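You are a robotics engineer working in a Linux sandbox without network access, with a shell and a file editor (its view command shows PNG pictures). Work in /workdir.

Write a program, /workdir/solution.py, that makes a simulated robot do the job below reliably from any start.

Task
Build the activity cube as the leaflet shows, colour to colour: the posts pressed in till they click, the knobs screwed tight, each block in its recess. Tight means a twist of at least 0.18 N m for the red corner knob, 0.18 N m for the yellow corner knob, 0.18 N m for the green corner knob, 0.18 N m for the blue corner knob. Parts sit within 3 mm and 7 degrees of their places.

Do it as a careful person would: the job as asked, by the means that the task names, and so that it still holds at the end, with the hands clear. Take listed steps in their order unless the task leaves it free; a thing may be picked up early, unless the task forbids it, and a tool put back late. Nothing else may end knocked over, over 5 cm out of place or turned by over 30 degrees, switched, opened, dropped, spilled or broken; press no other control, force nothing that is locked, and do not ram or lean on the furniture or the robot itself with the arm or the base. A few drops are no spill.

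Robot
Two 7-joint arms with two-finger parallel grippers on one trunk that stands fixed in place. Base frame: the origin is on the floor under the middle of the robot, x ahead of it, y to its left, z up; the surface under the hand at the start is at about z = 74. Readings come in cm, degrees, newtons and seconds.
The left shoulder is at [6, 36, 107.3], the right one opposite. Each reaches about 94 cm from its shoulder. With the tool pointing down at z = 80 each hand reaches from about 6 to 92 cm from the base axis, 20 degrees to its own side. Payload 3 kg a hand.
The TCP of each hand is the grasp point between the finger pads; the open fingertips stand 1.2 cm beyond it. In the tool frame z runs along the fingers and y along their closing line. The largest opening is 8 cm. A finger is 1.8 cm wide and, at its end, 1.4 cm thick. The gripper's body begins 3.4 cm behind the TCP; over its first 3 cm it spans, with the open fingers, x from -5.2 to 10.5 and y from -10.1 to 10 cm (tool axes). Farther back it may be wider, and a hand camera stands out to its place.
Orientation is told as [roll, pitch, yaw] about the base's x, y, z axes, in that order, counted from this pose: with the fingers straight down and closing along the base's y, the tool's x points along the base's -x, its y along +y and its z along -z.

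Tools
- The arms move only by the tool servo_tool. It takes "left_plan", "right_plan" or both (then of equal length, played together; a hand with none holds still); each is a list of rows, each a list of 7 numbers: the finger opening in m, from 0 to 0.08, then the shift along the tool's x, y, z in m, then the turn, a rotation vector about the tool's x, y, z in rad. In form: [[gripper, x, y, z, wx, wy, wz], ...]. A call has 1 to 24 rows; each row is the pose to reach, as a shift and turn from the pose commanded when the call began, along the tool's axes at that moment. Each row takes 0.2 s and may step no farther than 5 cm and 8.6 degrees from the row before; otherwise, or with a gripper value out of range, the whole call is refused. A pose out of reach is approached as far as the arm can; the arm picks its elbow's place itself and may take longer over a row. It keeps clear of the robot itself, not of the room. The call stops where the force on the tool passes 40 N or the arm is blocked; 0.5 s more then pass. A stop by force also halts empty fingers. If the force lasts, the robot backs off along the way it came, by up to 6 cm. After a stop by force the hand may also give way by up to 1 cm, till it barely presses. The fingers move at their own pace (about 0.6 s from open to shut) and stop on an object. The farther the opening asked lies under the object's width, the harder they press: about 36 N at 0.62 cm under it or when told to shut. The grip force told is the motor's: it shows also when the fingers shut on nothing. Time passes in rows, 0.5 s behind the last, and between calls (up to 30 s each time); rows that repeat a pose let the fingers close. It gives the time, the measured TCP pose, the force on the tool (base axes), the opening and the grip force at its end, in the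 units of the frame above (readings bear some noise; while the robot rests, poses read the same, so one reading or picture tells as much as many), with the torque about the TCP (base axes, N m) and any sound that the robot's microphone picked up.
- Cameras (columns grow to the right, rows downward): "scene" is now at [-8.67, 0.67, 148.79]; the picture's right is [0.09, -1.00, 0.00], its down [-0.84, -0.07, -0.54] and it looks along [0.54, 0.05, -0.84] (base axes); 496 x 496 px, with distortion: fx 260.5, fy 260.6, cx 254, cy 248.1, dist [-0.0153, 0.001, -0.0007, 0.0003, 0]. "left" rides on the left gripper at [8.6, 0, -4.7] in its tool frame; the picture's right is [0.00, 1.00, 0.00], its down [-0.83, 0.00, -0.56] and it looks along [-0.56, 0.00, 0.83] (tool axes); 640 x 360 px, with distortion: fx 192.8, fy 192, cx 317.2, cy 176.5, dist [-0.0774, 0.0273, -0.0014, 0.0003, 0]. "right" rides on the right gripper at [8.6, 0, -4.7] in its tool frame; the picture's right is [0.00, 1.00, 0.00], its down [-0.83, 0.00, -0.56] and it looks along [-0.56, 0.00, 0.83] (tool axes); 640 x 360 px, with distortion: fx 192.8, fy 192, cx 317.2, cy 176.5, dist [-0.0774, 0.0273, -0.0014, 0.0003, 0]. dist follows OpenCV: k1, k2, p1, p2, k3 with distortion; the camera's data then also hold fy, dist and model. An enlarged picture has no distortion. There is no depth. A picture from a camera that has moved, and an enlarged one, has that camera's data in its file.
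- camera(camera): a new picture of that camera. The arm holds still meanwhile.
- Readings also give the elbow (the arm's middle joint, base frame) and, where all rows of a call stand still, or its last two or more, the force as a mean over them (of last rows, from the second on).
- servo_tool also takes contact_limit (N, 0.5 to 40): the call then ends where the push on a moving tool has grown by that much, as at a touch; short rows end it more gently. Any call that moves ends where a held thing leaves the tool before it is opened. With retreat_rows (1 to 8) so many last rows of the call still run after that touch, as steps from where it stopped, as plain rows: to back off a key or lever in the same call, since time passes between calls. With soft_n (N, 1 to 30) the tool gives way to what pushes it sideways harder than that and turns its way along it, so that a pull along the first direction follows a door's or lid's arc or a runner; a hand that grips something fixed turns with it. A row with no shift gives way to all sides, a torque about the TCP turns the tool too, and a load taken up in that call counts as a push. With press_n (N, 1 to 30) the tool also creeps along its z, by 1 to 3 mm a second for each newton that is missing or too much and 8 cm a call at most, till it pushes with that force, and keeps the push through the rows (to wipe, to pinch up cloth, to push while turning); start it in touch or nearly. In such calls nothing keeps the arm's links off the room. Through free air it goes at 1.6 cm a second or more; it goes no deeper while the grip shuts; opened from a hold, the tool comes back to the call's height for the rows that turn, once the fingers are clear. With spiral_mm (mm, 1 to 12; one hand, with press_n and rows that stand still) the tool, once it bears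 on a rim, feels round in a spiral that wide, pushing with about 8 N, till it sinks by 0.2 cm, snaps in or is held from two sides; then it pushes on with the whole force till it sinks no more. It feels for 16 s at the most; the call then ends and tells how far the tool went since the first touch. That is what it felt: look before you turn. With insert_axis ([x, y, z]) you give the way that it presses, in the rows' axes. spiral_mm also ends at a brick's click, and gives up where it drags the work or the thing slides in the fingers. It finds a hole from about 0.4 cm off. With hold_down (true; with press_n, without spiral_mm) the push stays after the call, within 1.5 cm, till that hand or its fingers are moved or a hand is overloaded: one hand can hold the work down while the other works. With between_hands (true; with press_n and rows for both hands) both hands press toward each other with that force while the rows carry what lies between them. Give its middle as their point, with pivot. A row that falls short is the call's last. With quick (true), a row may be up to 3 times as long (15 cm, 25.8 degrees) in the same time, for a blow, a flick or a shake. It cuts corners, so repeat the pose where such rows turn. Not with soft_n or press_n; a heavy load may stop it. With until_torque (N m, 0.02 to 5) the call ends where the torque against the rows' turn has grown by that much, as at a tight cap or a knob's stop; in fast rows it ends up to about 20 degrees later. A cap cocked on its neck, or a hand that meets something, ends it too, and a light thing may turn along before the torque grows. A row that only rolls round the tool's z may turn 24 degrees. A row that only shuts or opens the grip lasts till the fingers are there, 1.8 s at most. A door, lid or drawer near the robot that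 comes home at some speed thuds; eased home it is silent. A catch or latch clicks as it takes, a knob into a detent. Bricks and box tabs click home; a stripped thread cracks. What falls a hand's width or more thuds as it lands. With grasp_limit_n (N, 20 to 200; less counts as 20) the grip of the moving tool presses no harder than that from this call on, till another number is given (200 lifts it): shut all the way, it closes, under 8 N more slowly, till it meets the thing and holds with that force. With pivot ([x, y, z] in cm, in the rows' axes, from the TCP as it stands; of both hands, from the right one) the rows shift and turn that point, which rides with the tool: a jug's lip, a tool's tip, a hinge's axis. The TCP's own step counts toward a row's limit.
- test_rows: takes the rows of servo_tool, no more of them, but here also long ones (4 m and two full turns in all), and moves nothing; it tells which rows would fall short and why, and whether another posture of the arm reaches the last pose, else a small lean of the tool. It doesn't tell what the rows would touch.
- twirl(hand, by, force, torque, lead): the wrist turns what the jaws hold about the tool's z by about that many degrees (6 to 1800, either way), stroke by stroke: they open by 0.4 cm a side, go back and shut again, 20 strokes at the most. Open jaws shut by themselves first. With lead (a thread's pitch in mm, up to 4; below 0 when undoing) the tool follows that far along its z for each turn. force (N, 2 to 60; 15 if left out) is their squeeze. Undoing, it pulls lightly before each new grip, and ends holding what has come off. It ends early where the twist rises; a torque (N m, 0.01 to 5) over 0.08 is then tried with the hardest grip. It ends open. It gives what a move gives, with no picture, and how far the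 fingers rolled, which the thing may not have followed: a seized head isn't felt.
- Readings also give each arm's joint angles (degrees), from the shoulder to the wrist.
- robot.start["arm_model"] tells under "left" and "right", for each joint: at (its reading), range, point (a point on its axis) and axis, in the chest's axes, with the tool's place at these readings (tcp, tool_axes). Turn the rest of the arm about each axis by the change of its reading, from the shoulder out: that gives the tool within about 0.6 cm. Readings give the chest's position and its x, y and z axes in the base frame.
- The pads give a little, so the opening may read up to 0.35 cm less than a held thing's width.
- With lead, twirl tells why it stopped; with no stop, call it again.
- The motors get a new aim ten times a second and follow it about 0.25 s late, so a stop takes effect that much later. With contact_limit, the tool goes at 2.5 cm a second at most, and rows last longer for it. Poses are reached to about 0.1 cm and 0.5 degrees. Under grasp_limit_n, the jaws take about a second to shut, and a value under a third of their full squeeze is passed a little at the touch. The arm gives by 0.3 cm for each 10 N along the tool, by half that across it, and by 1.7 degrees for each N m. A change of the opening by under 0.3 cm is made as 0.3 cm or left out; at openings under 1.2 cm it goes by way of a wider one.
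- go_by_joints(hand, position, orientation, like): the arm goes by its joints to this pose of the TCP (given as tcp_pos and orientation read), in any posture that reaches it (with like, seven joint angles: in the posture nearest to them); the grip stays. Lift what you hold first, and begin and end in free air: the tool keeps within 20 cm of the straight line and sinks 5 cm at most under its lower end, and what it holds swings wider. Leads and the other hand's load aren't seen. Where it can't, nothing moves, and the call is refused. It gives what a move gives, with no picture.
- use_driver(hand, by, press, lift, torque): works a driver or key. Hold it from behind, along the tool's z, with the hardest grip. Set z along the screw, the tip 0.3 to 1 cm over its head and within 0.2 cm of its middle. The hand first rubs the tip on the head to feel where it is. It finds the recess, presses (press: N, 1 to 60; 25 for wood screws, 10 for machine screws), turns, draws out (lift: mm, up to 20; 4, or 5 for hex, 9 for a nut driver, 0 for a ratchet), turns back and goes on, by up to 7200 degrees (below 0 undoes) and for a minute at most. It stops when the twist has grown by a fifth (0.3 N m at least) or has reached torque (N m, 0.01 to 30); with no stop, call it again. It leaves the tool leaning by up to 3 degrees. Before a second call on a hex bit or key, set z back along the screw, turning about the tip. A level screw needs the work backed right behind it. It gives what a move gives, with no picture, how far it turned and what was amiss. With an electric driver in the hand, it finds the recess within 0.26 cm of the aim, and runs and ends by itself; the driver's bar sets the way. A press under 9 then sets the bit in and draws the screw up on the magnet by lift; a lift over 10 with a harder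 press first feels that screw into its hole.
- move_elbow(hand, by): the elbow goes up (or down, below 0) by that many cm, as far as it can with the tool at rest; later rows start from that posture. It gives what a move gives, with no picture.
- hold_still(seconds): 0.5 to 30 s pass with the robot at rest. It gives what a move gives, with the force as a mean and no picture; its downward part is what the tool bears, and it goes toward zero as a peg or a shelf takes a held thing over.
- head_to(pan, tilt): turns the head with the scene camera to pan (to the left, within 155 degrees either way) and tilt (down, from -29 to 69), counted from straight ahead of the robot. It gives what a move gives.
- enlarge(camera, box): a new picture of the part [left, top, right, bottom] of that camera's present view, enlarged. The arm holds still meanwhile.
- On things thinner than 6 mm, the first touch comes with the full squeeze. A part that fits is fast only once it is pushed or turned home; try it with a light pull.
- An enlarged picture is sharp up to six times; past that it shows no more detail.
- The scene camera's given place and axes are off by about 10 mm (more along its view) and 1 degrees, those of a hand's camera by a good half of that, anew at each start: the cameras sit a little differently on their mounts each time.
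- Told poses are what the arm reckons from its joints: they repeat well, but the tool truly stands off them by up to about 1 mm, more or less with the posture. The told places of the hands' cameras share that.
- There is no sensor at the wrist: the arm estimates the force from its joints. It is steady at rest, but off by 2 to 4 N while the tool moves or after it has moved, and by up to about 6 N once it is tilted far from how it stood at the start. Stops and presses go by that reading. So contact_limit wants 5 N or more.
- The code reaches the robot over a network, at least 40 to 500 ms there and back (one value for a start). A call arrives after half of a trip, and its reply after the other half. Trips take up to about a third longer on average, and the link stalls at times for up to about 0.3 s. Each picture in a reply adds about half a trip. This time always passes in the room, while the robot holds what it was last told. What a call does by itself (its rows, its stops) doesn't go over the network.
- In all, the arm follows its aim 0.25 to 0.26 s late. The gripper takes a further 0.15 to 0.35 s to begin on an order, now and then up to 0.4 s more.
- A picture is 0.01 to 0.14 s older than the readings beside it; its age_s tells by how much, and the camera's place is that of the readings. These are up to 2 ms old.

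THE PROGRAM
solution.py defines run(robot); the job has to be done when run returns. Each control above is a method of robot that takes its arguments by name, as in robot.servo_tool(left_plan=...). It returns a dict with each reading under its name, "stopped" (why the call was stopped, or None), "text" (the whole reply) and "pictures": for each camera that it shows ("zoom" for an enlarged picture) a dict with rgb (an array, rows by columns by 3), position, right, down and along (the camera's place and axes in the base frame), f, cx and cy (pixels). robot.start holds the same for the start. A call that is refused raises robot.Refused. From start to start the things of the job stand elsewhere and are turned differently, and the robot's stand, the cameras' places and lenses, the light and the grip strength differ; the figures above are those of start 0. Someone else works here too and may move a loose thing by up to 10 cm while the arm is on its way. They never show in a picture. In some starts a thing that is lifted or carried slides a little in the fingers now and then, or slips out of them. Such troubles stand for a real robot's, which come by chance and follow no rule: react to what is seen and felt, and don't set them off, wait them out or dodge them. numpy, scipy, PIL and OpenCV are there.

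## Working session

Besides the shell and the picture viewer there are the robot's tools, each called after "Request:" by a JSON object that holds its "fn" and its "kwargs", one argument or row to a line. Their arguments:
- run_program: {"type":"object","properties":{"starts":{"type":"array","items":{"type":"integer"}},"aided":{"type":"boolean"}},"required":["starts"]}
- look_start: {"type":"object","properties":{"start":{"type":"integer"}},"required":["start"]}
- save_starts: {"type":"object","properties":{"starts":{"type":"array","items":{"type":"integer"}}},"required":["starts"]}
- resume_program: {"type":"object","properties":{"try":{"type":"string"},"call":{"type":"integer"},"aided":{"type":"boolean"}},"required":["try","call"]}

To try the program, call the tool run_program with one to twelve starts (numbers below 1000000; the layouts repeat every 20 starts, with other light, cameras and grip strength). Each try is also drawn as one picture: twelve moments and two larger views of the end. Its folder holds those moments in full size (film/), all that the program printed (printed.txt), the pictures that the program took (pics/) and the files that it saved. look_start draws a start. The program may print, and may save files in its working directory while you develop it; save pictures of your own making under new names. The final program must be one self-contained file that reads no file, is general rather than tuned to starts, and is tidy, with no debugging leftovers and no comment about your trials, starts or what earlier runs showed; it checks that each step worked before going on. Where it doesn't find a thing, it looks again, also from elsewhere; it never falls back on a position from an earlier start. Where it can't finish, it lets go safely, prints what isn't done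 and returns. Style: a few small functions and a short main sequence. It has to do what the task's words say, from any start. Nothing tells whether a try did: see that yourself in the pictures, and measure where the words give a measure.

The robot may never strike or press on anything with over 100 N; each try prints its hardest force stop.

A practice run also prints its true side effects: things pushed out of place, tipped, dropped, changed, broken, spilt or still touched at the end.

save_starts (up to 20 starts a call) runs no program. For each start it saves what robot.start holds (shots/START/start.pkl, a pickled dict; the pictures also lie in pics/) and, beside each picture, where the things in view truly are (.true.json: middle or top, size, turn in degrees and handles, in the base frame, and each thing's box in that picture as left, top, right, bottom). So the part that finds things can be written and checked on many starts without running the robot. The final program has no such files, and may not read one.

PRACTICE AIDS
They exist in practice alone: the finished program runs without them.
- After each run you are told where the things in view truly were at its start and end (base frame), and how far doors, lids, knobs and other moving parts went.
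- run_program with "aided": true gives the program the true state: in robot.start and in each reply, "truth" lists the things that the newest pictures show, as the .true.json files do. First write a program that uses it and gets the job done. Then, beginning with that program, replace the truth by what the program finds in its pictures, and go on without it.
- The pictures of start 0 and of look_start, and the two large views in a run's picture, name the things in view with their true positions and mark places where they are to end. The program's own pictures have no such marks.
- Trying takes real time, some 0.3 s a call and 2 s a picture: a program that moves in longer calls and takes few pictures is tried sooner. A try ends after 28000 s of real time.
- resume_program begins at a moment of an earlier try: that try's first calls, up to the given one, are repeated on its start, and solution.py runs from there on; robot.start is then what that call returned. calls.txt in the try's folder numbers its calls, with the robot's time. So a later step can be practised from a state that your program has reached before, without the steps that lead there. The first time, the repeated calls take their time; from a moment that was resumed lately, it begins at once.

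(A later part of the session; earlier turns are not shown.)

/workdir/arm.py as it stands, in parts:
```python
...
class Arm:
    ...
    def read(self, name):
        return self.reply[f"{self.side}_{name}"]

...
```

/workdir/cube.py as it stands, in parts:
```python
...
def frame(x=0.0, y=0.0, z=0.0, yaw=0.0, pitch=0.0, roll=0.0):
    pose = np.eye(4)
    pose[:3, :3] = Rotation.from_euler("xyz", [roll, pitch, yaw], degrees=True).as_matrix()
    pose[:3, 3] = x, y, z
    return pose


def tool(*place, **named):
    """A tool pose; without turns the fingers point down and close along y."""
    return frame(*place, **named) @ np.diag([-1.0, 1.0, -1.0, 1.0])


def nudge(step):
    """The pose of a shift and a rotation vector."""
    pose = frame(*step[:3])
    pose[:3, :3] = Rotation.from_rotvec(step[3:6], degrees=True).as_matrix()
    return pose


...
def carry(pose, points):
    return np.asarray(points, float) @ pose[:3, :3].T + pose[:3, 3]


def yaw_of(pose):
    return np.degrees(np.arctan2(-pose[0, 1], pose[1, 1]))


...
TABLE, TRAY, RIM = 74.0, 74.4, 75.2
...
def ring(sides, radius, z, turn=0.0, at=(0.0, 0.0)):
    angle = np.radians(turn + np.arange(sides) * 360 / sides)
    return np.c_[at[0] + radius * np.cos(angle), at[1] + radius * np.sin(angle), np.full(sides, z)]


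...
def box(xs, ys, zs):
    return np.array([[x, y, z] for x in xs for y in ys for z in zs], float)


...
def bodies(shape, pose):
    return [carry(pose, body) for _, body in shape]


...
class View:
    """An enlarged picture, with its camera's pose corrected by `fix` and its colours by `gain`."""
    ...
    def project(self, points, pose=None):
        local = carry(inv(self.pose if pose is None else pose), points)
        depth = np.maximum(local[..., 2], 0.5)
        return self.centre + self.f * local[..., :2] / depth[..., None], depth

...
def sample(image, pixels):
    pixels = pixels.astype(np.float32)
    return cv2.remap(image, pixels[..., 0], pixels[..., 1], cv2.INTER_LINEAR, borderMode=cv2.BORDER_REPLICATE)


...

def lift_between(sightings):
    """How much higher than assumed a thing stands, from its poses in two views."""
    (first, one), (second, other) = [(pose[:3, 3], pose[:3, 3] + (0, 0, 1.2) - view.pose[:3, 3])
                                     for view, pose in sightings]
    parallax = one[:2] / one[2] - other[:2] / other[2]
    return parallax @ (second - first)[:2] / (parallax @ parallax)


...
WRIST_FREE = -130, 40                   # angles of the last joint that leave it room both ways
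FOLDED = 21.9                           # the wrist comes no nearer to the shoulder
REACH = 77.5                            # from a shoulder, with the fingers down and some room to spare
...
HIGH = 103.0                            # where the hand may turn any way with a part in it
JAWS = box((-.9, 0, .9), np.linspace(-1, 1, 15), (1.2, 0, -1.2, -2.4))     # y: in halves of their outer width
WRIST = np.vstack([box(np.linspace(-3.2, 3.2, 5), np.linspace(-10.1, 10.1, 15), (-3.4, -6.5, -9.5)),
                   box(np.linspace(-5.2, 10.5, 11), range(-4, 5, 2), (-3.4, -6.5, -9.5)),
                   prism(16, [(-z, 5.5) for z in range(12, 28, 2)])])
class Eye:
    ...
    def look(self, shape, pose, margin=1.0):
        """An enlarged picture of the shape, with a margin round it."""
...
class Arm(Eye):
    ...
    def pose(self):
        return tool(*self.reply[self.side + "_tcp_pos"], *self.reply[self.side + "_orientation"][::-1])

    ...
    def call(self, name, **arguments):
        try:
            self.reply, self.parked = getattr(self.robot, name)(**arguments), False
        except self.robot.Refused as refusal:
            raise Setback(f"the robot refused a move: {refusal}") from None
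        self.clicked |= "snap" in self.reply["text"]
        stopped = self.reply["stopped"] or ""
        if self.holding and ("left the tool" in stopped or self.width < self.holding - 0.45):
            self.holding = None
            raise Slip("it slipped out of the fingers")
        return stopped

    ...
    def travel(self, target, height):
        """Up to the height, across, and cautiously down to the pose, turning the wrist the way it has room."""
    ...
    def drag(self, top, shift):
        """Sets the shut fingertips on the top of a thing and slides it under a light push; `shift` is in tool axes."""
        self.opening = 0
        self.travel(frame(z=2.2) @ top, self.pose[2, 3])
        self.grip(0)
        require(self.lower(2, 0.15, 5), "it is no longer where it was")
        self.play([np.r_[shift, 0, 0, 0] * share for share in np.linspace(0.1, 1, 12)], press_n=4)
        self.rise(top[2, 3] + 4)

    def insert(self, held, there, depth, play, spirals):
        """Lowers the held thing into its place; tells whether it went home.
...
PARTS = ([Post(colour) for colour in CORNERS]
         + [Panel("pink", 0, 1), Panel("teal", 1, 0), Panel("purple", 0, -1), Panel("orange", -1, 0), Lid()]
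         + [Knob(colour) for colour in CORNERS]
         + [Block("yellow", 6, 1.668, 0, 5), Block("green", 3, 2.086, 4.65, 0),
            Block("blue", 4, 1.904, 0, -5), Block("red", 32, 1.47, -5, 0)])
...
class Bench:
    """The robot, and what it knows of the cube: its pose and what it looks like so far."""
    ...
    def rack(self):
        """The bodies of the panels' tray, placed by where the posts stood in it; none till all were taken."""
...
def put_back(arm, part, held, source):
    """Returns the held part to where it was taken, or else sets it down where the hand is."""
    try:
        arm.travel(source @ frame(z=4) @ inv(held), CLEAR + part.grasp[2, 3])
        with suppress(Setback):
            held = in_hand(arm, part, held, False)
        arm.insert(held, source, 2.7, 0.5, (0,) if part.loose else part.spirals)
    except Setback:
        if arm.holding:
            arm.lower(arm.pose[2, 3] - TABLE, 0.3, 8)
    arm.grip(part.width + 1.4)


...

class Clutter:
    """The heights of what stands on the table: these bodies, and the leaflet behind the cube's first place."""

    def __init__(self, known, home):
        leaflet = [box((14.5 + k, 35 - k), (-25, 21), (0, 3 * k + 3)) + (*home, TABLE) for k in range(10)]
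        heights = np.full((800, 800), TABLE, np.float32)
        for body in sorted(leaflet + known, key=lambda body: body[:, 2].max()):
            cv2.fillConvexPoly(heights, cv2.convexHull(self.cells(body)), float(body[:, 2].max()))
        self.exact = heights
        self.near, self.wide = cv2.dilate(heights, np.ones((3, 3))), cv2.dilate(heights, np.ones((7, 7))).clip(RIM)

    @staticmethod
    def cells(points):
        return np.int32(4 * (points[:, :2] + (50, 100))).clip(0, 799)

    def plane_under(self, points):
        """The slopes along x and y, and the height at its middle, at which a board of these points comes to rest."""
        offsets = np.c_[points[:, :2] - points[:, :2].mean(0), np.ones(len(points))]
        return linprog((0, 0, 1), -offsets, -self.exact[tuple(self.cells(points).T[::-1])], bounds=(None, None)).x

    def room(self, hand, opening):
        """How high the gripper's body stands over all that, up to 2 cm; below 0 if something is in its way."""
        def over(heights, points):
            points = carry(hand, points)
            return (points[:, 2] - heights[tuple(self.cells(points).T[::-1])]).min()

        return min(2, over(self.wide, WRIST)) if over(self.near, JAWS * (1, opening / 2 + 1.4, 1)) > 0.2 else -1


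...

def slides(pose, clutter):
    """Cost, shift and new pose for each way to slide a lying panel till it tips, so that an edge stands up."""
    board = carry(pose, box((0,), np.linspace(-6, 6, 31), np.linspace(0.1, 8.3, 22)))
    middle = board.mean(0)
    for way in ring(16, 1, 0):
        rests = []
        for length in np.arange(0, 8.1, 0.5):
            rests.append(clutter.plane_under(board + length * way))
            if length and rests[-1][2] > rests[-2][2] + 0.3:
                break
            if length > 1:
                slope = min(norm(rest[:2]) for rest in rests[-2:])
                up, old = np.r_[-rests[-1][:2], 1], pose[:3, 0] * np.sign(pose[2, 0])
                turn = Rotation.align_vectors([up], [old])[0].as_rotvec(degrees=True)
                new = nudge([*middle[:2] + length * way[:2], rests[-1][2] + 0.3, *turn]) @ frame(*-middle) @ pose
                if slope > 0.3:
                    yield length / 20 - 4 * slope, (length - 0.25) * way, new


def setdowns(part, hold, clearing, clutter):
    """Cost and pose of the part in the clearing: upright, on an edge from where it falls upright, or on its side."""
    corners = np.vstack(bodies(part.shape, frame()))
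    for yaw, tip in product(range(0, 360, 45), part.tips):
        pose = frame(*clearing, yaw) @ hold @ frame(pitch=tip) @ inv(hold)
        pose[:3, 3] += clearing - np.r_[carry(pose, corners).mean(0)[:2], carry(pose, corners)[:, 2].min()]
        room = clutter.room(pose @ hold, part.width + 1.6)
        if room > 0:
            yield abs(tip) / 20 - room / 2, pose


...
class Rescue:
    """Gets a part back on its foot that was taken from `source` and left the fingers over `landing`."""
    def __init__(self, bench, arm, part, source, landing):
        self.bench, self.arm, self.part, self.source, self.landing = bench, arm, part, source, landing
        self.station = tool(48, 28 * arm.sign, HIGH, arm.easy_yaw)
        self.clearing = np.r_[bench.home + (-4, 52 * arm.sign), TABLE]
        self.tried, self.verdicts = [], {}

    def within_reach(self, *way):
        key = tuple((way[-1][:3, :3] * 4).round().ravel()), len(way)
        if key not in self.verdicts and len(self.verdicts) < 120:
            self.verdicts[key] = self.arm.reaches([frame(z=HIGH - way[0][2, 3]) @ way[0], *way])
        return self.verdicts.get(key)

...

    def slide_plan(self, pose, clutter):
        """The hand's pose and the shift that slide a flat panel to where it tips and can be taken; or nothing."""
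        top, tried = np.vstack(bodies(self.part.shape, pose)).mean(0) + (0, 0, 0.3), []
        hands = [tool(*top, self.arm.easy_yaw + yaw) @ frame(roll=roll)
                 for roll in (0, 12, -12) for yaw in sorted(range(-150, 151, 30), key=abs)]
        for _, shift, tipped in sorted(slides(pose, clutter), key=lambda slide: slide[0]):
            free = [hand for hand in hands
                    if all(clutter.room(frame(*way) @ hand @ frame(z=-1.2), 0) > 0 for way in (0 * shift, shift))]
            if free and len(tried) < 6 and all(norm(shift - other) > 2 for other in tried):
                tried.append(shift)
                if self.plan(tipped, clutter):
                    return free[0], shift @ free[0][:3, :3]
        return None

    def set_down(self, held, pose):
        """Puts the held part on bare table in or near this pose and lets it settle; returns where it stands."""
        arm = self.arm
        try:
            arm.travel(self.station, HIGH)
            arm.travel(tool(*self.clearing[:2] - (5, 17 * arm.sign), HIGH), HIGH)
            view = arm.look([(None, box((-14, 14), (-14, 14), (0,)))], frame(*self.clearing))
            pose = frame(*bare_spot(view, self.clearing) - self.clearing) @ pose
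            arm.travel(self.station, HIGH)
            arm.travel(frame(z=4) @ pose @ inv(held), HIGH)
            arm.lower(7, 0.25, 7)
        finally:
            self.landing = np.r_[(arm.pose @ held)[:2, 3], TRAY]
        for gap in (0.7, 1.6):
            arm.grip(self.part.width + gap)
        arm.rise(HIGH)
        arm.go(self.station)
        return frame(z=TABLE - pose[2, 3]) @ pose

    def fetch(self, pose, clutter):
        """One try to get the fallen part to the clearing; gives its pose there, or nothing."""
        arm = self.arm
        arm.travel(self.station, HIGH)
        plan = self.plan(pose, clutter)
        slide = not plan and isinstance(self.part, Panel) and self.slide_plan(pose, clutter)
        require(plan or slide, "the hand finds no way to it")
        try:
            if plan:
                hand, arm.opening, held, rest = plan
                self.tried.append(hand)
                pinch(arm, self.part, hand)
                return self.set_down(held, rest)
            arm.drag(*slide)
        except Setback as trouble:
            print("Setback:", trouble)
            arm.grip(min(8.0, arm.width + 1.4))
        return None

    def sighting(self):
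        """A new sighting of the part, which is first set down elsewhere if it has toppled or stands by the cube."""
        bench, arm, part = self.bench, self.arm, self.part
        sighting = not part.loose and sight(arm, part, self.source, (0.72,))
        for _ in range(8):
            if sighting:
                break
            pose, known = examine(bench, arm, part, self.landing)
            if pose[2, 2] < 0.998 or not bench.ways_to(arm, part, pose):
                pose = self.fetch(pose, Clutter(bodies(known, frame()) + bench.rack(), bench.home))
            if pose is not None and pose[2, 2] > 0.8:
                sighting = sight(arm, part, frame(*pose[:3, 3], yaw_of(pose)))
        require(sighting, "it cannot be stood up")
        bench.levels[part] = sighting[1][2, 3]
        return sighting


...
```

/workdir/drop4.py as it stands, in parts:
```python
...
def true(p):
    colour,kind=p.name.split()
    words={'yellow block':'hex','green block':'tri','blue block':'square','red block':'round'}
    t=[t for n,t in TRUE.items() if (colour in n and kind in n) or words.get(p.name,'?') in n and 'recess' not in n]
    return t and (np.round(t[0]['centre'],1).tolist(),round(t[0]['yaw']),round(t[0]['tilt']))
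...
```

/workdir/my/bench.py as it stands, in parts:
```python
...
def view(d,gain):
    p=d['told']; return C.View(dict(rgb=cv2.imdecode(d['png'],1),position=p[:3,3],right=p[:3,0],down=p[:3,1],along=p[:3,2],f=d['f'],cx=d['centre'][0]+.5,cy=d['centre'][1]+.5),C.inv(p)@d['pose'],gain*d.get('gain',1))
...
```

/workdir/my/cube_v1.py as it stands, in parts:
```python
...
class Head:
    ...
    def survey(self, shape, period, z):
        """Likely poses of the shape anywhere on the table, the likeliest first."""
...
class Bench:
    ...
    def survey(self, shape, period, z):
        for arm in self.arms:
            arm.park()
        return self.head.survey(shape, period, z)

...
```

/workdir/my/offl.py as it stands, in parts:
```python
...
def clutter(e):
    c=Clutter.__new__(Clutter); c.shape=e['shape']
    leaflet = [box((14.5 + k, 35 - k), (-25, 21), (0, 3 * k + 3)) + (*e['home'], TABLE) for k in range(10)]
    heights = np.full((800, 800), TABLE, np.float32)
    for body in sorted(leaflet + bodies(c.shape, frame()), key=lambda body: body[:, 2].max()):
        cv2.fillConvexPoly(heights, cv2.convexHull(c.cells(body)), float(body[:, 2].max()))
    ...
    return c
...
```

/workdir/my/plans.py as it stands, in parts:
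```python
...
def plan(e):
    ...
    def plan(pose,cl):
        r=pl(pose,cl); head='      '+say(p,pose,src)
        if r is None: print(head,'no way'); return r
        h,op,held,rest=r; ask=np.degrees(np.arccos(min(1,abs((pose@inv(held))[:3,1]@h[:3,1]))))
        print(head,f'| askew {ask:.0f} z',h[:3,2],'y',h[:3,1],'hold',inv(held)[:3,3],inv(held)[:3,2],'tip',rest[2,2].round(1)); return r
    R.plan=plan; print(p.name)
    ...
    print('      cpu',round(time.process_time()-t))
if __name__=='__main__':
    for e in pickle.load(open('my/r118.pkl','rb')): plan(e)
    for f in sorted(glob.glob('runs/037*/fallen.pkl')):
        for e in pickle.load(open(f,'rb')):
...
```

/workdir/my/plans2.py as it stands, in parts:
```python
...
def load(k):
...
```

```bash
cd /workdir && for f in runs/0{25,28,32,38,39,47,49,55}_*/printed.txt; do grep -H "slipped" $f | cut -c1-110 | sed 's#runs/##; s#/printed.txt##; s#Setback: ##; s#it slipped out of the fingers##; s#start##'; done | tr '\n' ';'; echo; ls runs/047_start100 runs/055_start4/film; python - <<'EOF'
import cv2,numpy as np,glob
ims=[cv2.imread(sorted(glob.glob(f'/workdir/runs/{r}/film/*'))[-1]) for r in ('055_start4','055_start11','055_start1','055_start3')]
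print([i.shape for i in ims])
h=min(i.shape[0] for i in ims); w=min(i.shape[1] for i in ims)
ims=[cv2.resize(i,(w,h)) for i in ims]
o=np.vstack([np.hstack(ims[:2]),np.hstack(ims[2:])]); s=1500/o.shape[1]
cv2.imwrite('/workdir/my/ends.png',cv2.resize(o,None,fx=s,fy=s))
EOF
```

```text
025_30:102 blue post ;025_34:152 green post ;028_42:361 purple panel ;028_46:266 red post ;028_47:395 purple panel ;028_47:421 purple panel ;032_51:1774 red block ;038_71:267 red post ;038_74:302 pink panel ;038_75:323 teal panel ;038_75:336 teal panel ;039_82:258 pink panel ;039_84:118 blue post ;039_85:467 orange panel ;039_88:503 purple panel ;039_90:107 blue post ;039_93:171 green post ;039_93:443 red post ;047_100:350 teal panel ;049_106:106 blue post ;049_106:168 green post ;049_106:225 yellow post ;049_106:538 orange panel ;049_109:229 yellow post ;049_109:663 pink panel ;049_112:147 green post ;049_112:854 orange panel ;055_1:366 pink panel ;055_10:391 teal panel ;055_3:172 green post ;055_4:363 teal panel ;
runs/047_start100:
calls.txt
film
film.png
log.txt
pics
printed.txt
seen.pkl
solution.py
states.pkl

runs/055_start4/film:
00_0s.png
01_20s.png
02_42s.png
03_65s.png
04_94s.png
05_118s.png
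06_141s.png
07_178s.png
08_221s.png
09_274s.png
10_323s.png
11_386s.png
[(400, 640, 3), (400, 640, 3), (400, 640, 3), (400, 640, 3)]
```

View /workdir/my/ends.png

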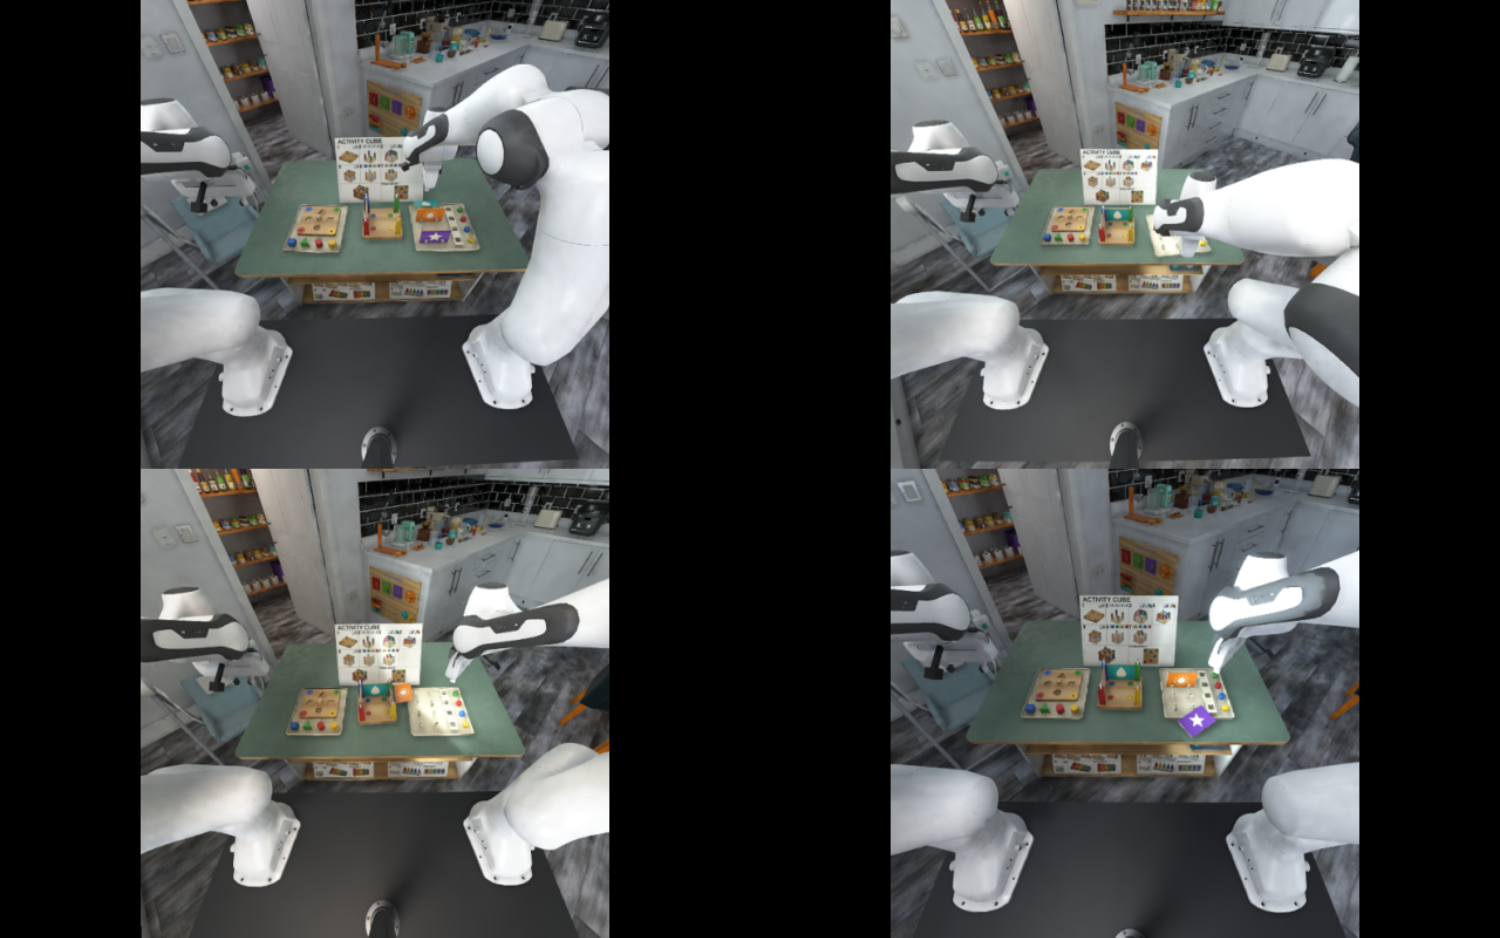

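```bash
cd /workdir && for s in 0 8 11; do echo == $s; grep -A7 -E '=  slide' runs/055_start$s/log.txt | cut -c1-170 | grep -v '^--' | grep -E "slide|contact_limit': 5|press_n"; done; python - <<'EOF'
import json,glob
t=json.load(open(glob.glob('/workdir/shots/0/pics/*scene.true.json')[0]))
t=t if isinstance(t,list) else t.get('things',t)
print([q['name'] for q in t])
EOF
```

```text
== 0
 556 =  slide [-2.39  5.77  0.  ] call 346
 579 . r servo {'contact_limit': 5} [40.51, -18.93, 78.86] [0.1, -0.1, 50.3] F [-1.5, 0.1, -0.8] w 0.0 stopped in row 9 (right hand): TOUCH 
 582 . r servo {'press_n': 4} [38.17, -13.23, 78.86] [-0.1, -0.3, 50.3] F [0.3, -2.8, 3.9] w 0.0  
 658 =  slide [-2.25  0.    0.  ] call 380
 680 . r servo {'contact_limit': 5} [38.2, -7.85, 77.65] [-0.2, -0.4, 79.8] F [-0.3, 0.8, -0.6] w 0.0 stopped in row 7 (right hand): TOUCH 
 683 . r servo {'press_n': 4} [35.98, -7.78, 77.61] [-0.4, -0.4, 79.8] F [0.8, -1.5, 4.1] w 0.0  
 762 =  slide [-0.   -4.25  0.  ] call 414
 785 . r servo {'contact_limit': 5} [36.6, -7.94, 77.69] [0.0, -0.1, 80.1] F [-0.2, 0.7, -0.1] w 0.0 stopped in row 6 (right hand): TOUCH 
 788 . r servo {'press_n': 4} [36.57, -12.09, 77.86] [-0.1, -0.2, 80.3] F [-0.4, 3.7, 5.3] w 0.0  
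== 8
 526 =  slide [-0.   -7.75  0.  ] call 339
 549 . r servo {'contact_limit': 5} [59.11, -25.62, 77.86] [0.1, -0.1, 49.7] F [1.3, 0.0, 0.1] w 0.0 stopped in row 9 (right hand): TOUCH 
 552 . r servo {'press_n': 4} [59.03, -33.31, 77.88] [-0.1, 0.1, 49.8] F [0.1, 2.1, 3.7] w 0.0  
 627 =  slide [ 2.65 -2.65  0.  ] call 372
 647 . r servo {'contact_limit': 5} [59.12, -32.19, 77.81] [-0.4, 0.0, 49.7] F [0.3, -0.4, -0.2] w 0.0 stopped in row 10 (right hand): TOUCH 
 650 . r servo {'press_n': 4} [61.67, -34.88, 77.76] [-0.2, 0.0, 49.8] F [-2.4, 1.5, 4.2] w 0.0  
 727 =  slide [ 2.3 -2.3  0. ] call 405
 749 . r servo {'contact_limit': 5} [60.51, -33.14, 77.76] [0.3, -0.2, 50.2] F [0.2, -0.1, 0.8] w 0.0 stopped in row 8 (right hand): TOUCH 
 752 . r servo {'press_n': 4} [62.78, -35.45, 77.74] [0.4, -0.3, 50.3] F [-2.7, 0.8, 6.2] w 0.0  
 830 =  slide [-0.   -6.75  0.  ] call 440
 854 . r servo {'contact_limit': 5} [61.63, -34.07, 78.03] [-11.9, -0.1, -160.1] F [-0.3, -1.0, 0.9] w 0.0 stopped in row 7 (right hand): TOUCH 
 857 . r servo {'press_n': 4} [61.5, -40.69, 77.54] [-12.0, -0.1, -160.1] F [-0.7, 0.5, -0.9] w 0.0  
== 11
 440 =  slide [-1.05  2.54  0.  ] call 261
 461 . r servo {'contact_limit': 5} [70.88, -17.5, 82.61] [-0.1, 0.0, -9.9] F [0.1, -0.6, 0.0] w 0.0 stopped in row 3 (right hand): TOUCH 
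 464 . r servo {'press_n': 4} [69.8, -14.99, 82.59] [0.2, -0.1, -9.8] F [-0.2, -2.0, 2.5] w 0.0  
 516 =  slide [-0.   -4.75  0.  ] call 283
 543 . r servo {'contact_limit': 5} [69.82, -15.26, 82.86] [0.0, 0.0, 50.0] F [0.2, 0.2, -0.5] w 0.0 stopped in row 4 (right hand): TOUCH 
 546 . r servo {'press_n': 4} [69.8, -19.93, 82.48] [0.1, -0.1, 50.0] F [-1.0, 2.8, 2.2] w 0.0  
['cube base', 'orange sun panel', 'purple star panel', 'teal raindrop panel', 'pink heart panel', 'cube lid', 'red round block', 'blue square block', 'green triangle block', 'yellow hexagon block', 'red corner post', 'red corner knob', 'yellow corner post', 'yellow corner knob', 'green corner post', 'green corner knob']
```

```bash
cd /workdir && cat > my/edges2.py <<'EOF'
import sys,pickle,glob,json,cv2,re,numpy as np
sys.path.insert(0,'/workdir')
import cube as C, dev
from cube import *
def table_edge(view, home):
    grid = box(home[0] - np.arange(17, 35, 0.1), home[1] + np.arange(-20, 21, 2), (TABLE,)).reshape(-1, 21, 3)
    tones = np.log(np.median(sample(view.rgb, view.project(grid)[0]), axis=1) + 10)
    tones -= 0.8 * tones.mean(1, keepdims=True)
    d=norm(tones - tones[0], axis=1)
    return grid[(d > 0.15).argmax(), 0, 0],d
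for r in sorted(glob.glob('runs/055_*')+glob.glob('runs/049_*')):
    st=pickle.load(open(r+'/states.pkl','rb'))[0]; b=pickle.loads(st['bench']); p=b.head.lens
    rgb=cv2.undistort(np.uint8(p['rgb']),np.array([[p['f'],0,p['cx']],[0,p['f'],p['cy']],[0,0,1]]),np.array(p['dist']))
    v=View({**p,'rgb':rgb},b.head.fix,b.head.gain)
    e,d=table_edge(v,b.home)
    s=int(r.split('start')[1])%20
    t=json.load(open(glob.glob(f'shots/{s}/pics/*scene.true.json')[0])); t=t if isinstance(t,list) else t.get('things',t)
    px=[q for q in t if 'purple' in q['name']][0]['centre'][0]
    k=(d>.15).argmax()
    print(r,round(e,1),'rel purple',round(e-px,1),'rel home',round(e-b.home[0],1),'before',d[:max(1,k-8)].max().round(2),'peak',d[k:k+12].max().round(2))
EOF
python my/edges2.py
```

```text
runs/049_start106 33.6 rel purple -15.0 rel home -26.0 before 0.01 peak 0.46
runs/049_start107 37.1 rel purple -15.1 rel home -23.6 before 0.02 peak 0.39
runs/049_start108 37.8 rel purple -14.4 rel home -24.6 before 0.02 peak 0.4
runs/049_start109 41.1 rel purple -14.6 rel home -24.7 before 0.02 peak 0.44
runs/049_start110 37.7 rel purple -14.5 rel home -24.7 before 0.01 peak 0.43
runs/049_start111 40.7 rel purple -15.0 rel home -25.3 before 0.02 peak 0.37
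runs/049_start112 26.9 rel purple -14.6 rel home -24.9 before 0.03 peak 0.39
runs/049_start113 37.4 rel purple -14.8 rel home -24.3 before 0.02 peak 0.43
runs/049_start114 34.3 rel purple -14.3 rel home -24.5 before 0.02 peak 0.43
runs/049_start115 33.8 rel purple -14.8 rel home -25.0 before 0.01 peak 0.39
runs/049_start116 38.7 rel purple -13.5 rel home -23.5 before 0.01 peak 0.39
runs/049_start117 38.1 rel purple -14.1 rel home -24.5 before 0.02 peak 0.44
runs/055_start0 19.2 rel purple -15.3 rel home -25.3 before 0.02 peak 0.36
runs/055_start1 31.5 rel purple -12.9 rel home -23.7 before 0.01 peak 0.42
runs/055_start10 37.7 rel purple -14.5 rel home -25.0 before 0.02 peak 0.44
runs/055_start11 41.9 rel purple -13.8 rel home -24.4 before 0.02 peak 0.41
runs/055_start2 30.0 rel purple -15.1 rel home -25.6 before 0.01 peak 0.51
runs/055_start3 37.5 rel purple -14.6 rel home -24.9 before 0.02 peak 0.41
runs/055_start4 33.6 rel purple -14.2 rel home -25.3 before 0.01 peak 0.44
runs/055_start5 34.5 rel purple -13.9 rel home -24.5 before 0.02 peak 0.38
runs/055_start6 33.8 rel purple -14.8 rel home -25.8 before 0.01 peak 0.43
runs/055_start7 38.0 rel purple -14.2 rel home -22.6 before 0.02 peak 0.4
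runs/055_start8 38.7 rel purple -13.5 rel home -23.7 before 0.02 peak 0.39
runs/055_start9 41.0 rel purple -14.7 rel home -24.7 before 0.02 peak 0.4
```

```bash
cd /workdir && python - <<'EOF'
s=open('cube.py').read()
# table edge
s=s.replace('''def lift_between(sightings):''','''def table_edge(view, spot):
    """The x at which the table ends toward the robot: where its colour first changes, from a bare spot on it."""
    grid = box(spot[0] - np.arange(0, 16, 0.1), spot[1] + np.arange(-15, 16), (TABLE,)).reshape(-1, 31, 3)
    tones = np.log(np.median(sample(view.rgb, view.project(grid)[0]), axis=1) + 10)
    tones -= 0.8 * tones.mean(1, keepdims=True)
    return grid[(norm(tones - tones[0], axis=1) > 0.15).argmax(), 0, 0]


def lift_between(sightings):''')
s=s.replace('''FOLDED = 21.9 ''','''STAND = 19.0                            # how far the robot's own stand reaches ahead
FOLDED = 21.9 ''')
a=s.index("class Clutter:"); b=s.index("    def room(self, hand, opening):")
s=s[:a]+'''class Clutter:
    """The heights of these bodies, of the leaflet behind the cube's first place, and of the table up to its edge."""

    def __init__(self, known, home, edge=STAND):
        leaflet = [box((14.5 + k, 35 - k), (-25, 21), (0, 3 * k + 3)) + (*home, TABLE) for k in range(10)]
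        x = np.arange(800) / 4 - 50
        heights = np.tile(np.float32(TABLE * ((x < STAND) | (x > edge - 0.25))), (800, 1))
        for body in sorted(leaflet + known, key=lambda body: body[:, 2].max()):
            cv2.fillConvexPoly(heights, cv2.convexHull(self.cells(body)), float(body[:, 2].max()))
        self.edge, self.exact, self.near = edge, heights, cv2.dilate(heights, np.ones((3, 3)))
        self.wide = cv2.dilate(heights.clip(RIM) * (heights > 0), np.ones((7, 7)))

    @staticmethod
    def cells(points):
        return np.int32(4 * (points[:, :2] + (50, 100))).clip(0, 799)

    def under(self, points, heights):
        return heights[tuple(self.cells(points).T[::-1])]

'''+s[b:]
s=s.replace('''        def over(heights, points):
            points = carry(hand, points)
            return (points[:, 2] - heights[tuple(self.cells(points).T[::-1])]).min()

        return min(2, over(self.wide, WRIST)) if over(self.near, JAWS * (1, opening / 2 + 1.4, 1)) > 0.2 else -1
''','''        def over(heights, points):
            points = carry(hand, points)
            return (points[:, 2] - self.under(points, heights)).min()

        return min(2, over(self.wide, WRIST)) if over(self.near, JAWS * (1, opening / 2 + 1.4, 1)) > 0.2 else -1
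''')
a=s.index("def slides(pose, clutter):"); b=s.index("def setdowns(")
s=s[:a]+'''def slides(pose, clutter):
    """Cost, shift and new pose for each free way to slide a lying panel till it tips or juts over the table's edge."""
    up = pose[:3, 0] * np.sign(pose[2, 0])
    board = carry(pose, box((0,), np.linspace(-6, 6, 31), np.linspace(0.1, 8.3, 22))) - 0.28 * up
    middle = board.mean(0)
    spread = np.c_[board[:, :2] - middle[:2], np.ones(len(board))]
    for way in ring(16, 1, 0):
        underside, lowest = board[:, 2], middle[2]
        for length in np.arange(0.5, 40, 0.5):
            ground = clutter.under(board + length * way, clutter.exact)
            plane = linprog((0, 0, 1), -spread, -ground, bounds=(None, None)).x
            inside = middle[0] + length * way[0] - clutter.edge
            if (ground - underside).max() > 0.3 or plane[2] > lowest + 0.2 or inside < 1.1:
                break
            underside, lowest = spread @ plane, min(lowest, plane[2])
            if inside < 1.6 or norm(plane[:2]) > 0.36 and length % 1.5 == 0:
                turn = Rotation.align_vectors([np.r_[-plane[:2], 1]], [up])[0].as_rotvec(degrees=True)
                new = nudge([*middle[:2] + length * way[:2], plane[2], *turn]) @ frame(*-middle) @ pose
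                yield length / 10 + 2 * way[0], length * way, new


'''+s[b:]
a=s.index("    def slide_plan("); b=s.index("    def set_down(")
s=s[:a]+'''    def slide_plan(self, pose, clutter):
        """The hand's pose and the shift that slide a flat panel to where it can be taken; or nothing."""
        top = np.vstack(bodies(self.part.shape, pose)).mean(0) + (0, 0, 0.3)
        hands = [tool(*top, self.arm.easy_yaw + yaw) @ frame(roll=roll)
                 for roll in (0, 12, -12) for yaw in sorted(range(-150, 151, 30), key=abs)]
        for _, shift, slid in sorted(slides(pose, clutter), key=lambda slide: slide[0])[:20]:
            way = [frame(*share * (slid - pose)[:3, 3] * (0, 0, 1) + share * shift) for share in np.linspace(0, 1, 9)]
            free = [hand for hand in hands if all(clutter.room(step @ hand @ frame(z=-1.6), 0) > 0 for step in way)]
            if free and self.plan(slid, clutter):
                return free[0], shift @ free[0][:3, :3]
        return None

'''+s[b:]
s=s.replace('''        key = tuple((way[-1][:3, :3] * 4).round().ravel()), len(way)
        if key not in self.verdicts and len(self.verdicts) < 120:''','''        key = tuple((way[-1][:3] * (4, 4, 4, 0.1)).round().ravel()), len(way)
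        if key not in self.verdicts and len(self.verdicts) < 300:''')
s=s.replace('''    def fetch(self, pose, clutter):
        """One try to get the fallen part to the clearing; gives its pose there, or nothing."""
        arm = self.arm
        arm.travel(self.station, HIGH)
        plan = self.plan(pose, clutter)
        slide = not plan and isinstance(self.part, Panel) and self.slide_plan(pose, clutter)
''','''    def survey(self, known):
        """The clutter round the fallen part, after a look at the table's edge."""
        arm, spot = self.arm, np.r_[self.bench.home + (-17, 8 * self.arm.sign), TABLE]
        if self.edge is None:
            arm.travel(tool(*spot[:2], HIGH, -90 * arm.sign), HIGH)
            self.edge = table_edge(arm.look([(None, box((-16, 0), (-15, 15), (0,)))], frame(*spot)), spot)
        arm.travel(self.station, HIGH)
        return Clutter(bodies(known, frame()) + self.bench.rack(), self.bench.home, self.edge)

    def fetch(self, pose, clutter):
        """One try to get the fallen part to the clearing; gives its pose there, or nothing."""
        arm, plan = self.arm, self.plan(pose, clutter)
        slide = not plan and isinstance(self.part, Panel) and abs(pose[2, 0]) > 0.88 and self.slide_plan(pose, clutter)
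''')
s=s.replace("pose = self.fetch(pose, Clutter(bodies(known, frame()) + bench.rack(), bench.home))","pose = self.fetch(pose, self.survey(known))")
s=s.replace("self.tried, self.verdicts = [], {}","self.tried, self.verdicts, self.edge = [], {}, None")
s=s.replace("for share in np.linspace(0.1, 1, 12)], press_n=4)","for share in np.linspace(0.04, 1, 24)], press_n=4)")
open('cube.py','w').write(s)
EOF
cat > my/plans2.py <<'EOF'
import sys,pickle,glob,time,numpy as np
sys.path.insert(0,'/workdir')
import cube as C
from cube import *
np.set_printoptions(suppress=True,precision=1,linewidth=220)
SLOT={'purple':-9.3,'pink':-3.1,'orange':3.1,'teal':9.3}
def load(k):
    r,i=k.split(':'); return pickle.load(open(f'runs/{r.replace("_","_start")}/fallen.pkl' if r[0]=='0' else f'my/{r}.pkl','rb'))[int(i)]
def say(p,pose,o):
    c=np.vstack(bodies(p.shape[-1:],pose))
    return f"mid {c.mean(0)-o} z {c[:,2].min():.1f} {c[:,2].max():.1f} slope {np.degrees(np.arccos(min(1,abs(pose[2,0])))):.0f}"
def plan(e,name=''):
    p=[q for q in PARTS if q.name==e['part']][0]; b=Bench.__new__(Bench); b.home=e['home']; src=e['source']
    if 'rack' not in e:
        b.sources={q:frame(src[0,3]-SLOT[p.colour]+x,src[1,3]-10.5) for q,x in zip(PARTS,SLOT.values())}; e['rack']=b.rack()
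    o=e['rack'][5].mean(0)*(1,1,0)
    class A:
        sign=-1; easy_yaw=50; reaches=staticmethod(lambda w:True)
    t=time.process_time(); clutter=Clutter(bodies(e['known'],frame())+e['rack'],b.home,o[0]-23.7); R=Rescue(b,A,p,None,None); pl=R.plan; n=[0]
    def plan(pose,cl):
        r=pl(pose,cl); n[0]+=1
        if r is None: return r
        h,op,held,rest=r; ask=np.degrees(np.arccos(min(1,abs((pose@inv(held))[:3,1]@h[:3,1]))))
        print('     ',say(p,pose,o),f'| askew {ask:.0f} z',h[:3,2],'y',h[:3,1],'hold',inv(held)[:3,3],inv(held)[:3,2],'tip',rest[2,2].round(1)); return r
    R.plan=plan; print(name,p.name,say(p,e['pose'],o))
    if not R.plan(e['pose'],clutter):
        sl=abs(e['pose'][2,0])>.88 and R.slide_plan(e['pose'],clutter)
        print('      drag',sl[0][:3,:3]@sl[1],'yaw',round(yaw_of(sl[0])),sl[0][:3,2],end=' ') if sl else print('      NO WAY',end=' ')
        print('plans',n[0],'cpu',round(time.process_time()-t))
if __name__=='__main__':
    for k in sys.argv[1:]: plan(load(k),k)
    if len(sys.argv)<2:
        for i in (0,1): plan(load(f'r118:{i}'),f'r118:{i}')
        for f in sorted(glob.glob('runs/037*/fallen.pkl')+glob.glob('runs/055*/fallen.pkl')):
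            for i,e in enumerate(pickle.load(open(f,'rb'))):
                if 'known' in e and 'panel' in e['part'] and e.get('share',0)>.4 and abs(e['pose'][2,0])>.85: plan(e,f.split('/')[1].replace('start','')+f':{i}')
EOF
time python my/plans2.py
```

```text
r118:0 orange panel mid [-1.   8.3 77.2] z 76.9 77.6 slope 1
      mid [-11.6   8.3  76.8] z 74.1 79.4 slope 23 | askew 50 z [-0.2 -0.3 -0.9] y [-0.9 -0.4  0.3] hold [0.  4.7 1.4] [-0.  -0.8  0.6] tip 0.0
      drag [-10.5   0.    0. ] yaw 50 [ 0.  0. -1.] plans 2 cpu 6
r118:1 orange panel mid [ 0.7  7.  77.3] z 76.9 77.7 slope 1
      mid [-11.4   7.   76.9] z 74.1 79.7 slope 22 | askew 52 z [-0.1 -0.5 -0.9] y [-0.9 -0.3  0.3] hold [0.  4.7 1.4] [-0.  -0.9  0.3] tip 0.0
      drag [-12.   0.   0.] yaw 50 [ 0.  0. -1.] plans 2 cpu 6
037_0:0 purple panel mid [-17.   12.4  75.2] z 74.0 76.3 slope 10
      NO WAY plans 1 cpu 3
037_1:1 purple panel mid [-14.5  13.   75.4] z 74.0 76.8 slope 15
      NO WAY plans 1 cpu 2
037_12:0 orange panel mid [13.1 10.9 76.2] z 74.0 78.4 slope 22
      mid [13.1 10.9 76.2] z 74.0 78.4 slope 22 | askew 40 z [ 0.5  0.  -0.9] y [0.9 0.  0.5] hold [-0.  -1.6  1.4] [0.  0.2 1. ] tip 0.0
037_15:0 purple panel mid [-2.4 10.2 77.3] z 77.0 77.6 slope 0
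      mid [-11.5  10.2  76.7] z 74.8 78.6 slope 22 | askew 52 z [-0.2  0.3 -0.9] y [-0.6  0.7  0.4] hold [0.  5.1 7.5] [-0.  -0.6 -0.8] tip 1.0
      drag [-9.  0.  0.] yaw 50 [ 0.2 -0.1 -1. ] plans 2 cpu 5
037_15:1 purple panel mid [-2.  12.8 77.3] z 77.0 77.6 slope 0
      mid [-6.2 14.6 77.2] z 74.6 79.9 slope 21 | askew 52 z [ 0.2  0.3 -0.9] y [ 0.1 -0.9 -0.3] hold [-0.  -5.3  7. ] [ 0.  1. -0.] tip 1.0
      drag [-4.2  1.7  0. ] yaw 80 [ 0.2 -0.  -1. ] plans 2 cpu 5
037_15:2 purple panel mid [-1.3 17.4 76.4] z 74.0 78.7 slope 19
      mid [-1.3 17.4 76.4] z 74.0 78.7 slope 19 | askew 52 z [ 0.2  0.3 -0.9] y [0.6 0.7 0.4] hold [0.  5.3 1.2] [-0.  -0.9  0.3] tip 0.0
037_15:3 purple panel mid [-1.7 19.  76. ] z 73.9 78.1 slope 17
      NO WAY plans 1 cpu 2
037_3:0 orange panel mid [-1.   9.1 77.2] z 76.9 77.5 slope 0
      mid [-11.6   9.1  76.8] z 74.6 78.9 slope 23 | askew 40 z [-0.4 -0.2 -0.9] y [ 0.9  0.1 -0.5] hold [0.  1.6 1.4] [-0.  -0.3  0.9] tip 0.0
      drag [-10.5   0.    0. ] yaw 50 [ 0.  0. -1.] plans 2 cpu 6
037_5:0 purple panel mid [-20.5  22.7  74.3] z 74.0 74.7 slope 0
      mid [-20.5  22.7  74.3] z 74.0 74.7 slope 0 | askew 52 z [ 0.4 -0.5 -0.8] y [-0.7  0.3 -0.6] hold [-0.  -4.7  1.4] [ 0.  1. -0.] tip 0.0
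037_8:0 orange panel mid [ 5.1  8.2 77. ] z 74.4 79.7 slope 19
      mid [ 5.1  8.2 77. ] z 74.4 79.7 slope 19 | askew 50 z [ 0.3  0.3 -0.9] y [-0.3 -0.9 -0.4] hold [0.  4.7 7. ] [-0.  -0.9 -0.3] tip 1.0
055_0:0 orange panel mid [-2.7  9.2 77.3] z 76.9 77.6 slope 1
      mid [-11.8   9.2  76.6] z 74.5 78.8 slope 23 | askew 43 z [-0.5  0.  -0.9] y [ 0.9  0.3 -0.4] hold [0.  1.6 1.4] [-0.  -0.2  1. ] tip 0.0
      drag [-9.  0.  0.] yaw 50 [ 0.  0. -1.] plans 2 cpu 6
055_0:1 orange panel mid [-4.9 20.3 75.8] z 73.9 77.7 slope 15
      NO WAY plans 2 cpu 4
055_0:2 orange panel mid [-6.6 20.3 75.7] z 74.0 77.5 slope 14
      NO WAY plans 2 cpu 4
055_0:3 orange panel mid [-6.7 16.3 75.9] z 73.9 77.9 slope 16
      mid [-6.7 16.3 75.9] z 73.9 77.9 slope 16 | askew 52 z [ 0.4  0.3 -0.9] y [-0.7 -0.5 -0.5] hold [-0.  -5.1  7.5] [ 0.   0.6 -0.8] tip 1.0
055_1:1 orange panel mid [10.4 20.  75.3] z 74.0 76.6 slope 14
      NO WAY plans 1 cpu 2
055_10:0 orange panel mid [12.8 13.1 76.4] z 73.9 78.9 slope 32
      mid [12.8 13.1 76.4] z 73.9 78.9 slope 32 | askew 30 z [ 0.5  0.  -0.9] y [-0.9 -0.  -0.5] hold [-0.  -3.3  0.8] [-0. -0.  1.] tip 0.0
055_3:0 purple panel mid [-15.7   6.6  75.4] z 74.0 76.9 slope 10
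      mid [-22.2   6.6  74.3] z 74.0 74.6 slope 0 | askew 50 z [ 0.6  0.2 -0.8] y [-0.7 -0.2 -0.6] hold [0.  1.6 7. ] [-0.  -0.3 -0.9] tip 1.0
      drag [-6.5  0.   0. ] yaw 50 [ 0.  0. -1.] plans 2 cpu 5
055_4:0 teal panel mid [13.3 10.6 76. ] z 74.0 78.0 slope 23
      NO WAY plans 1 cpu 3
055_5:0 purple panel mid [-21.1  17.9  74.7] z 73.4 76.0 slope 8
      mid [-21.1  17.9  74.7] z 73.4 76.0 slope 8 | askew 52 z [ 0.6 -0.4 -0.7] y [ 0.2 -0.7  0.6] hold [-0.  -3.4  7.6] [ 0.   0.2 -1. ] tip 1.0
055_6:2 teal panel mid [15.2  5.8 76.3] z 73.8 78.8 slope 23
      NO WAY plans 1 cpu 2
055_7:0 orange panel mid [13.7  6.1 76.2] z 73.9 78.4 slope 19
      mid [13.7  6.1 76.2] z 73.9 78.4 slope 19 | askew 52 z [ 0.3  0.3 -0.9] y [-0.9 -0.1 -0.3] hold [0.  4.7 5.6] [-0.  -0.9 -0.3] tip 1.0
055_8:0 purple panel mid [-2.4 -0.1 76.3] z 76.0 76.6 slope 0
      NO WAY plans 1 cpu 2
055_8:1 purple panel mid [-2.4 -6.7 76.3] z 76.0 76.6 slope 0
      NO WAY plans 1 cpu 2
055_8:2 purple panel mid [-1.  -7.7 76.3] z 75.9 76.6 slope 0
      NO WAY plans 1 cpu 2
055_8:3 purple panel mid [ 0.1 -8.6 76.3] z 76.0 76.5 slope 0
      NO WAY plans 1 cpu 2
055_8:4 purple panel mid [  0.1 -13.4  76.2] z 75.9 76.6 slope 1
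      NO WAY plans 1 cpu 2
055_9:1 purple panel mid [-6.8 25.5 76.3] z 76.0 76.6 slope 0
      NO WAY plans 1 cpu 2
real	1m36.948s
user	1m34.834s
sys	0m0.208s
```

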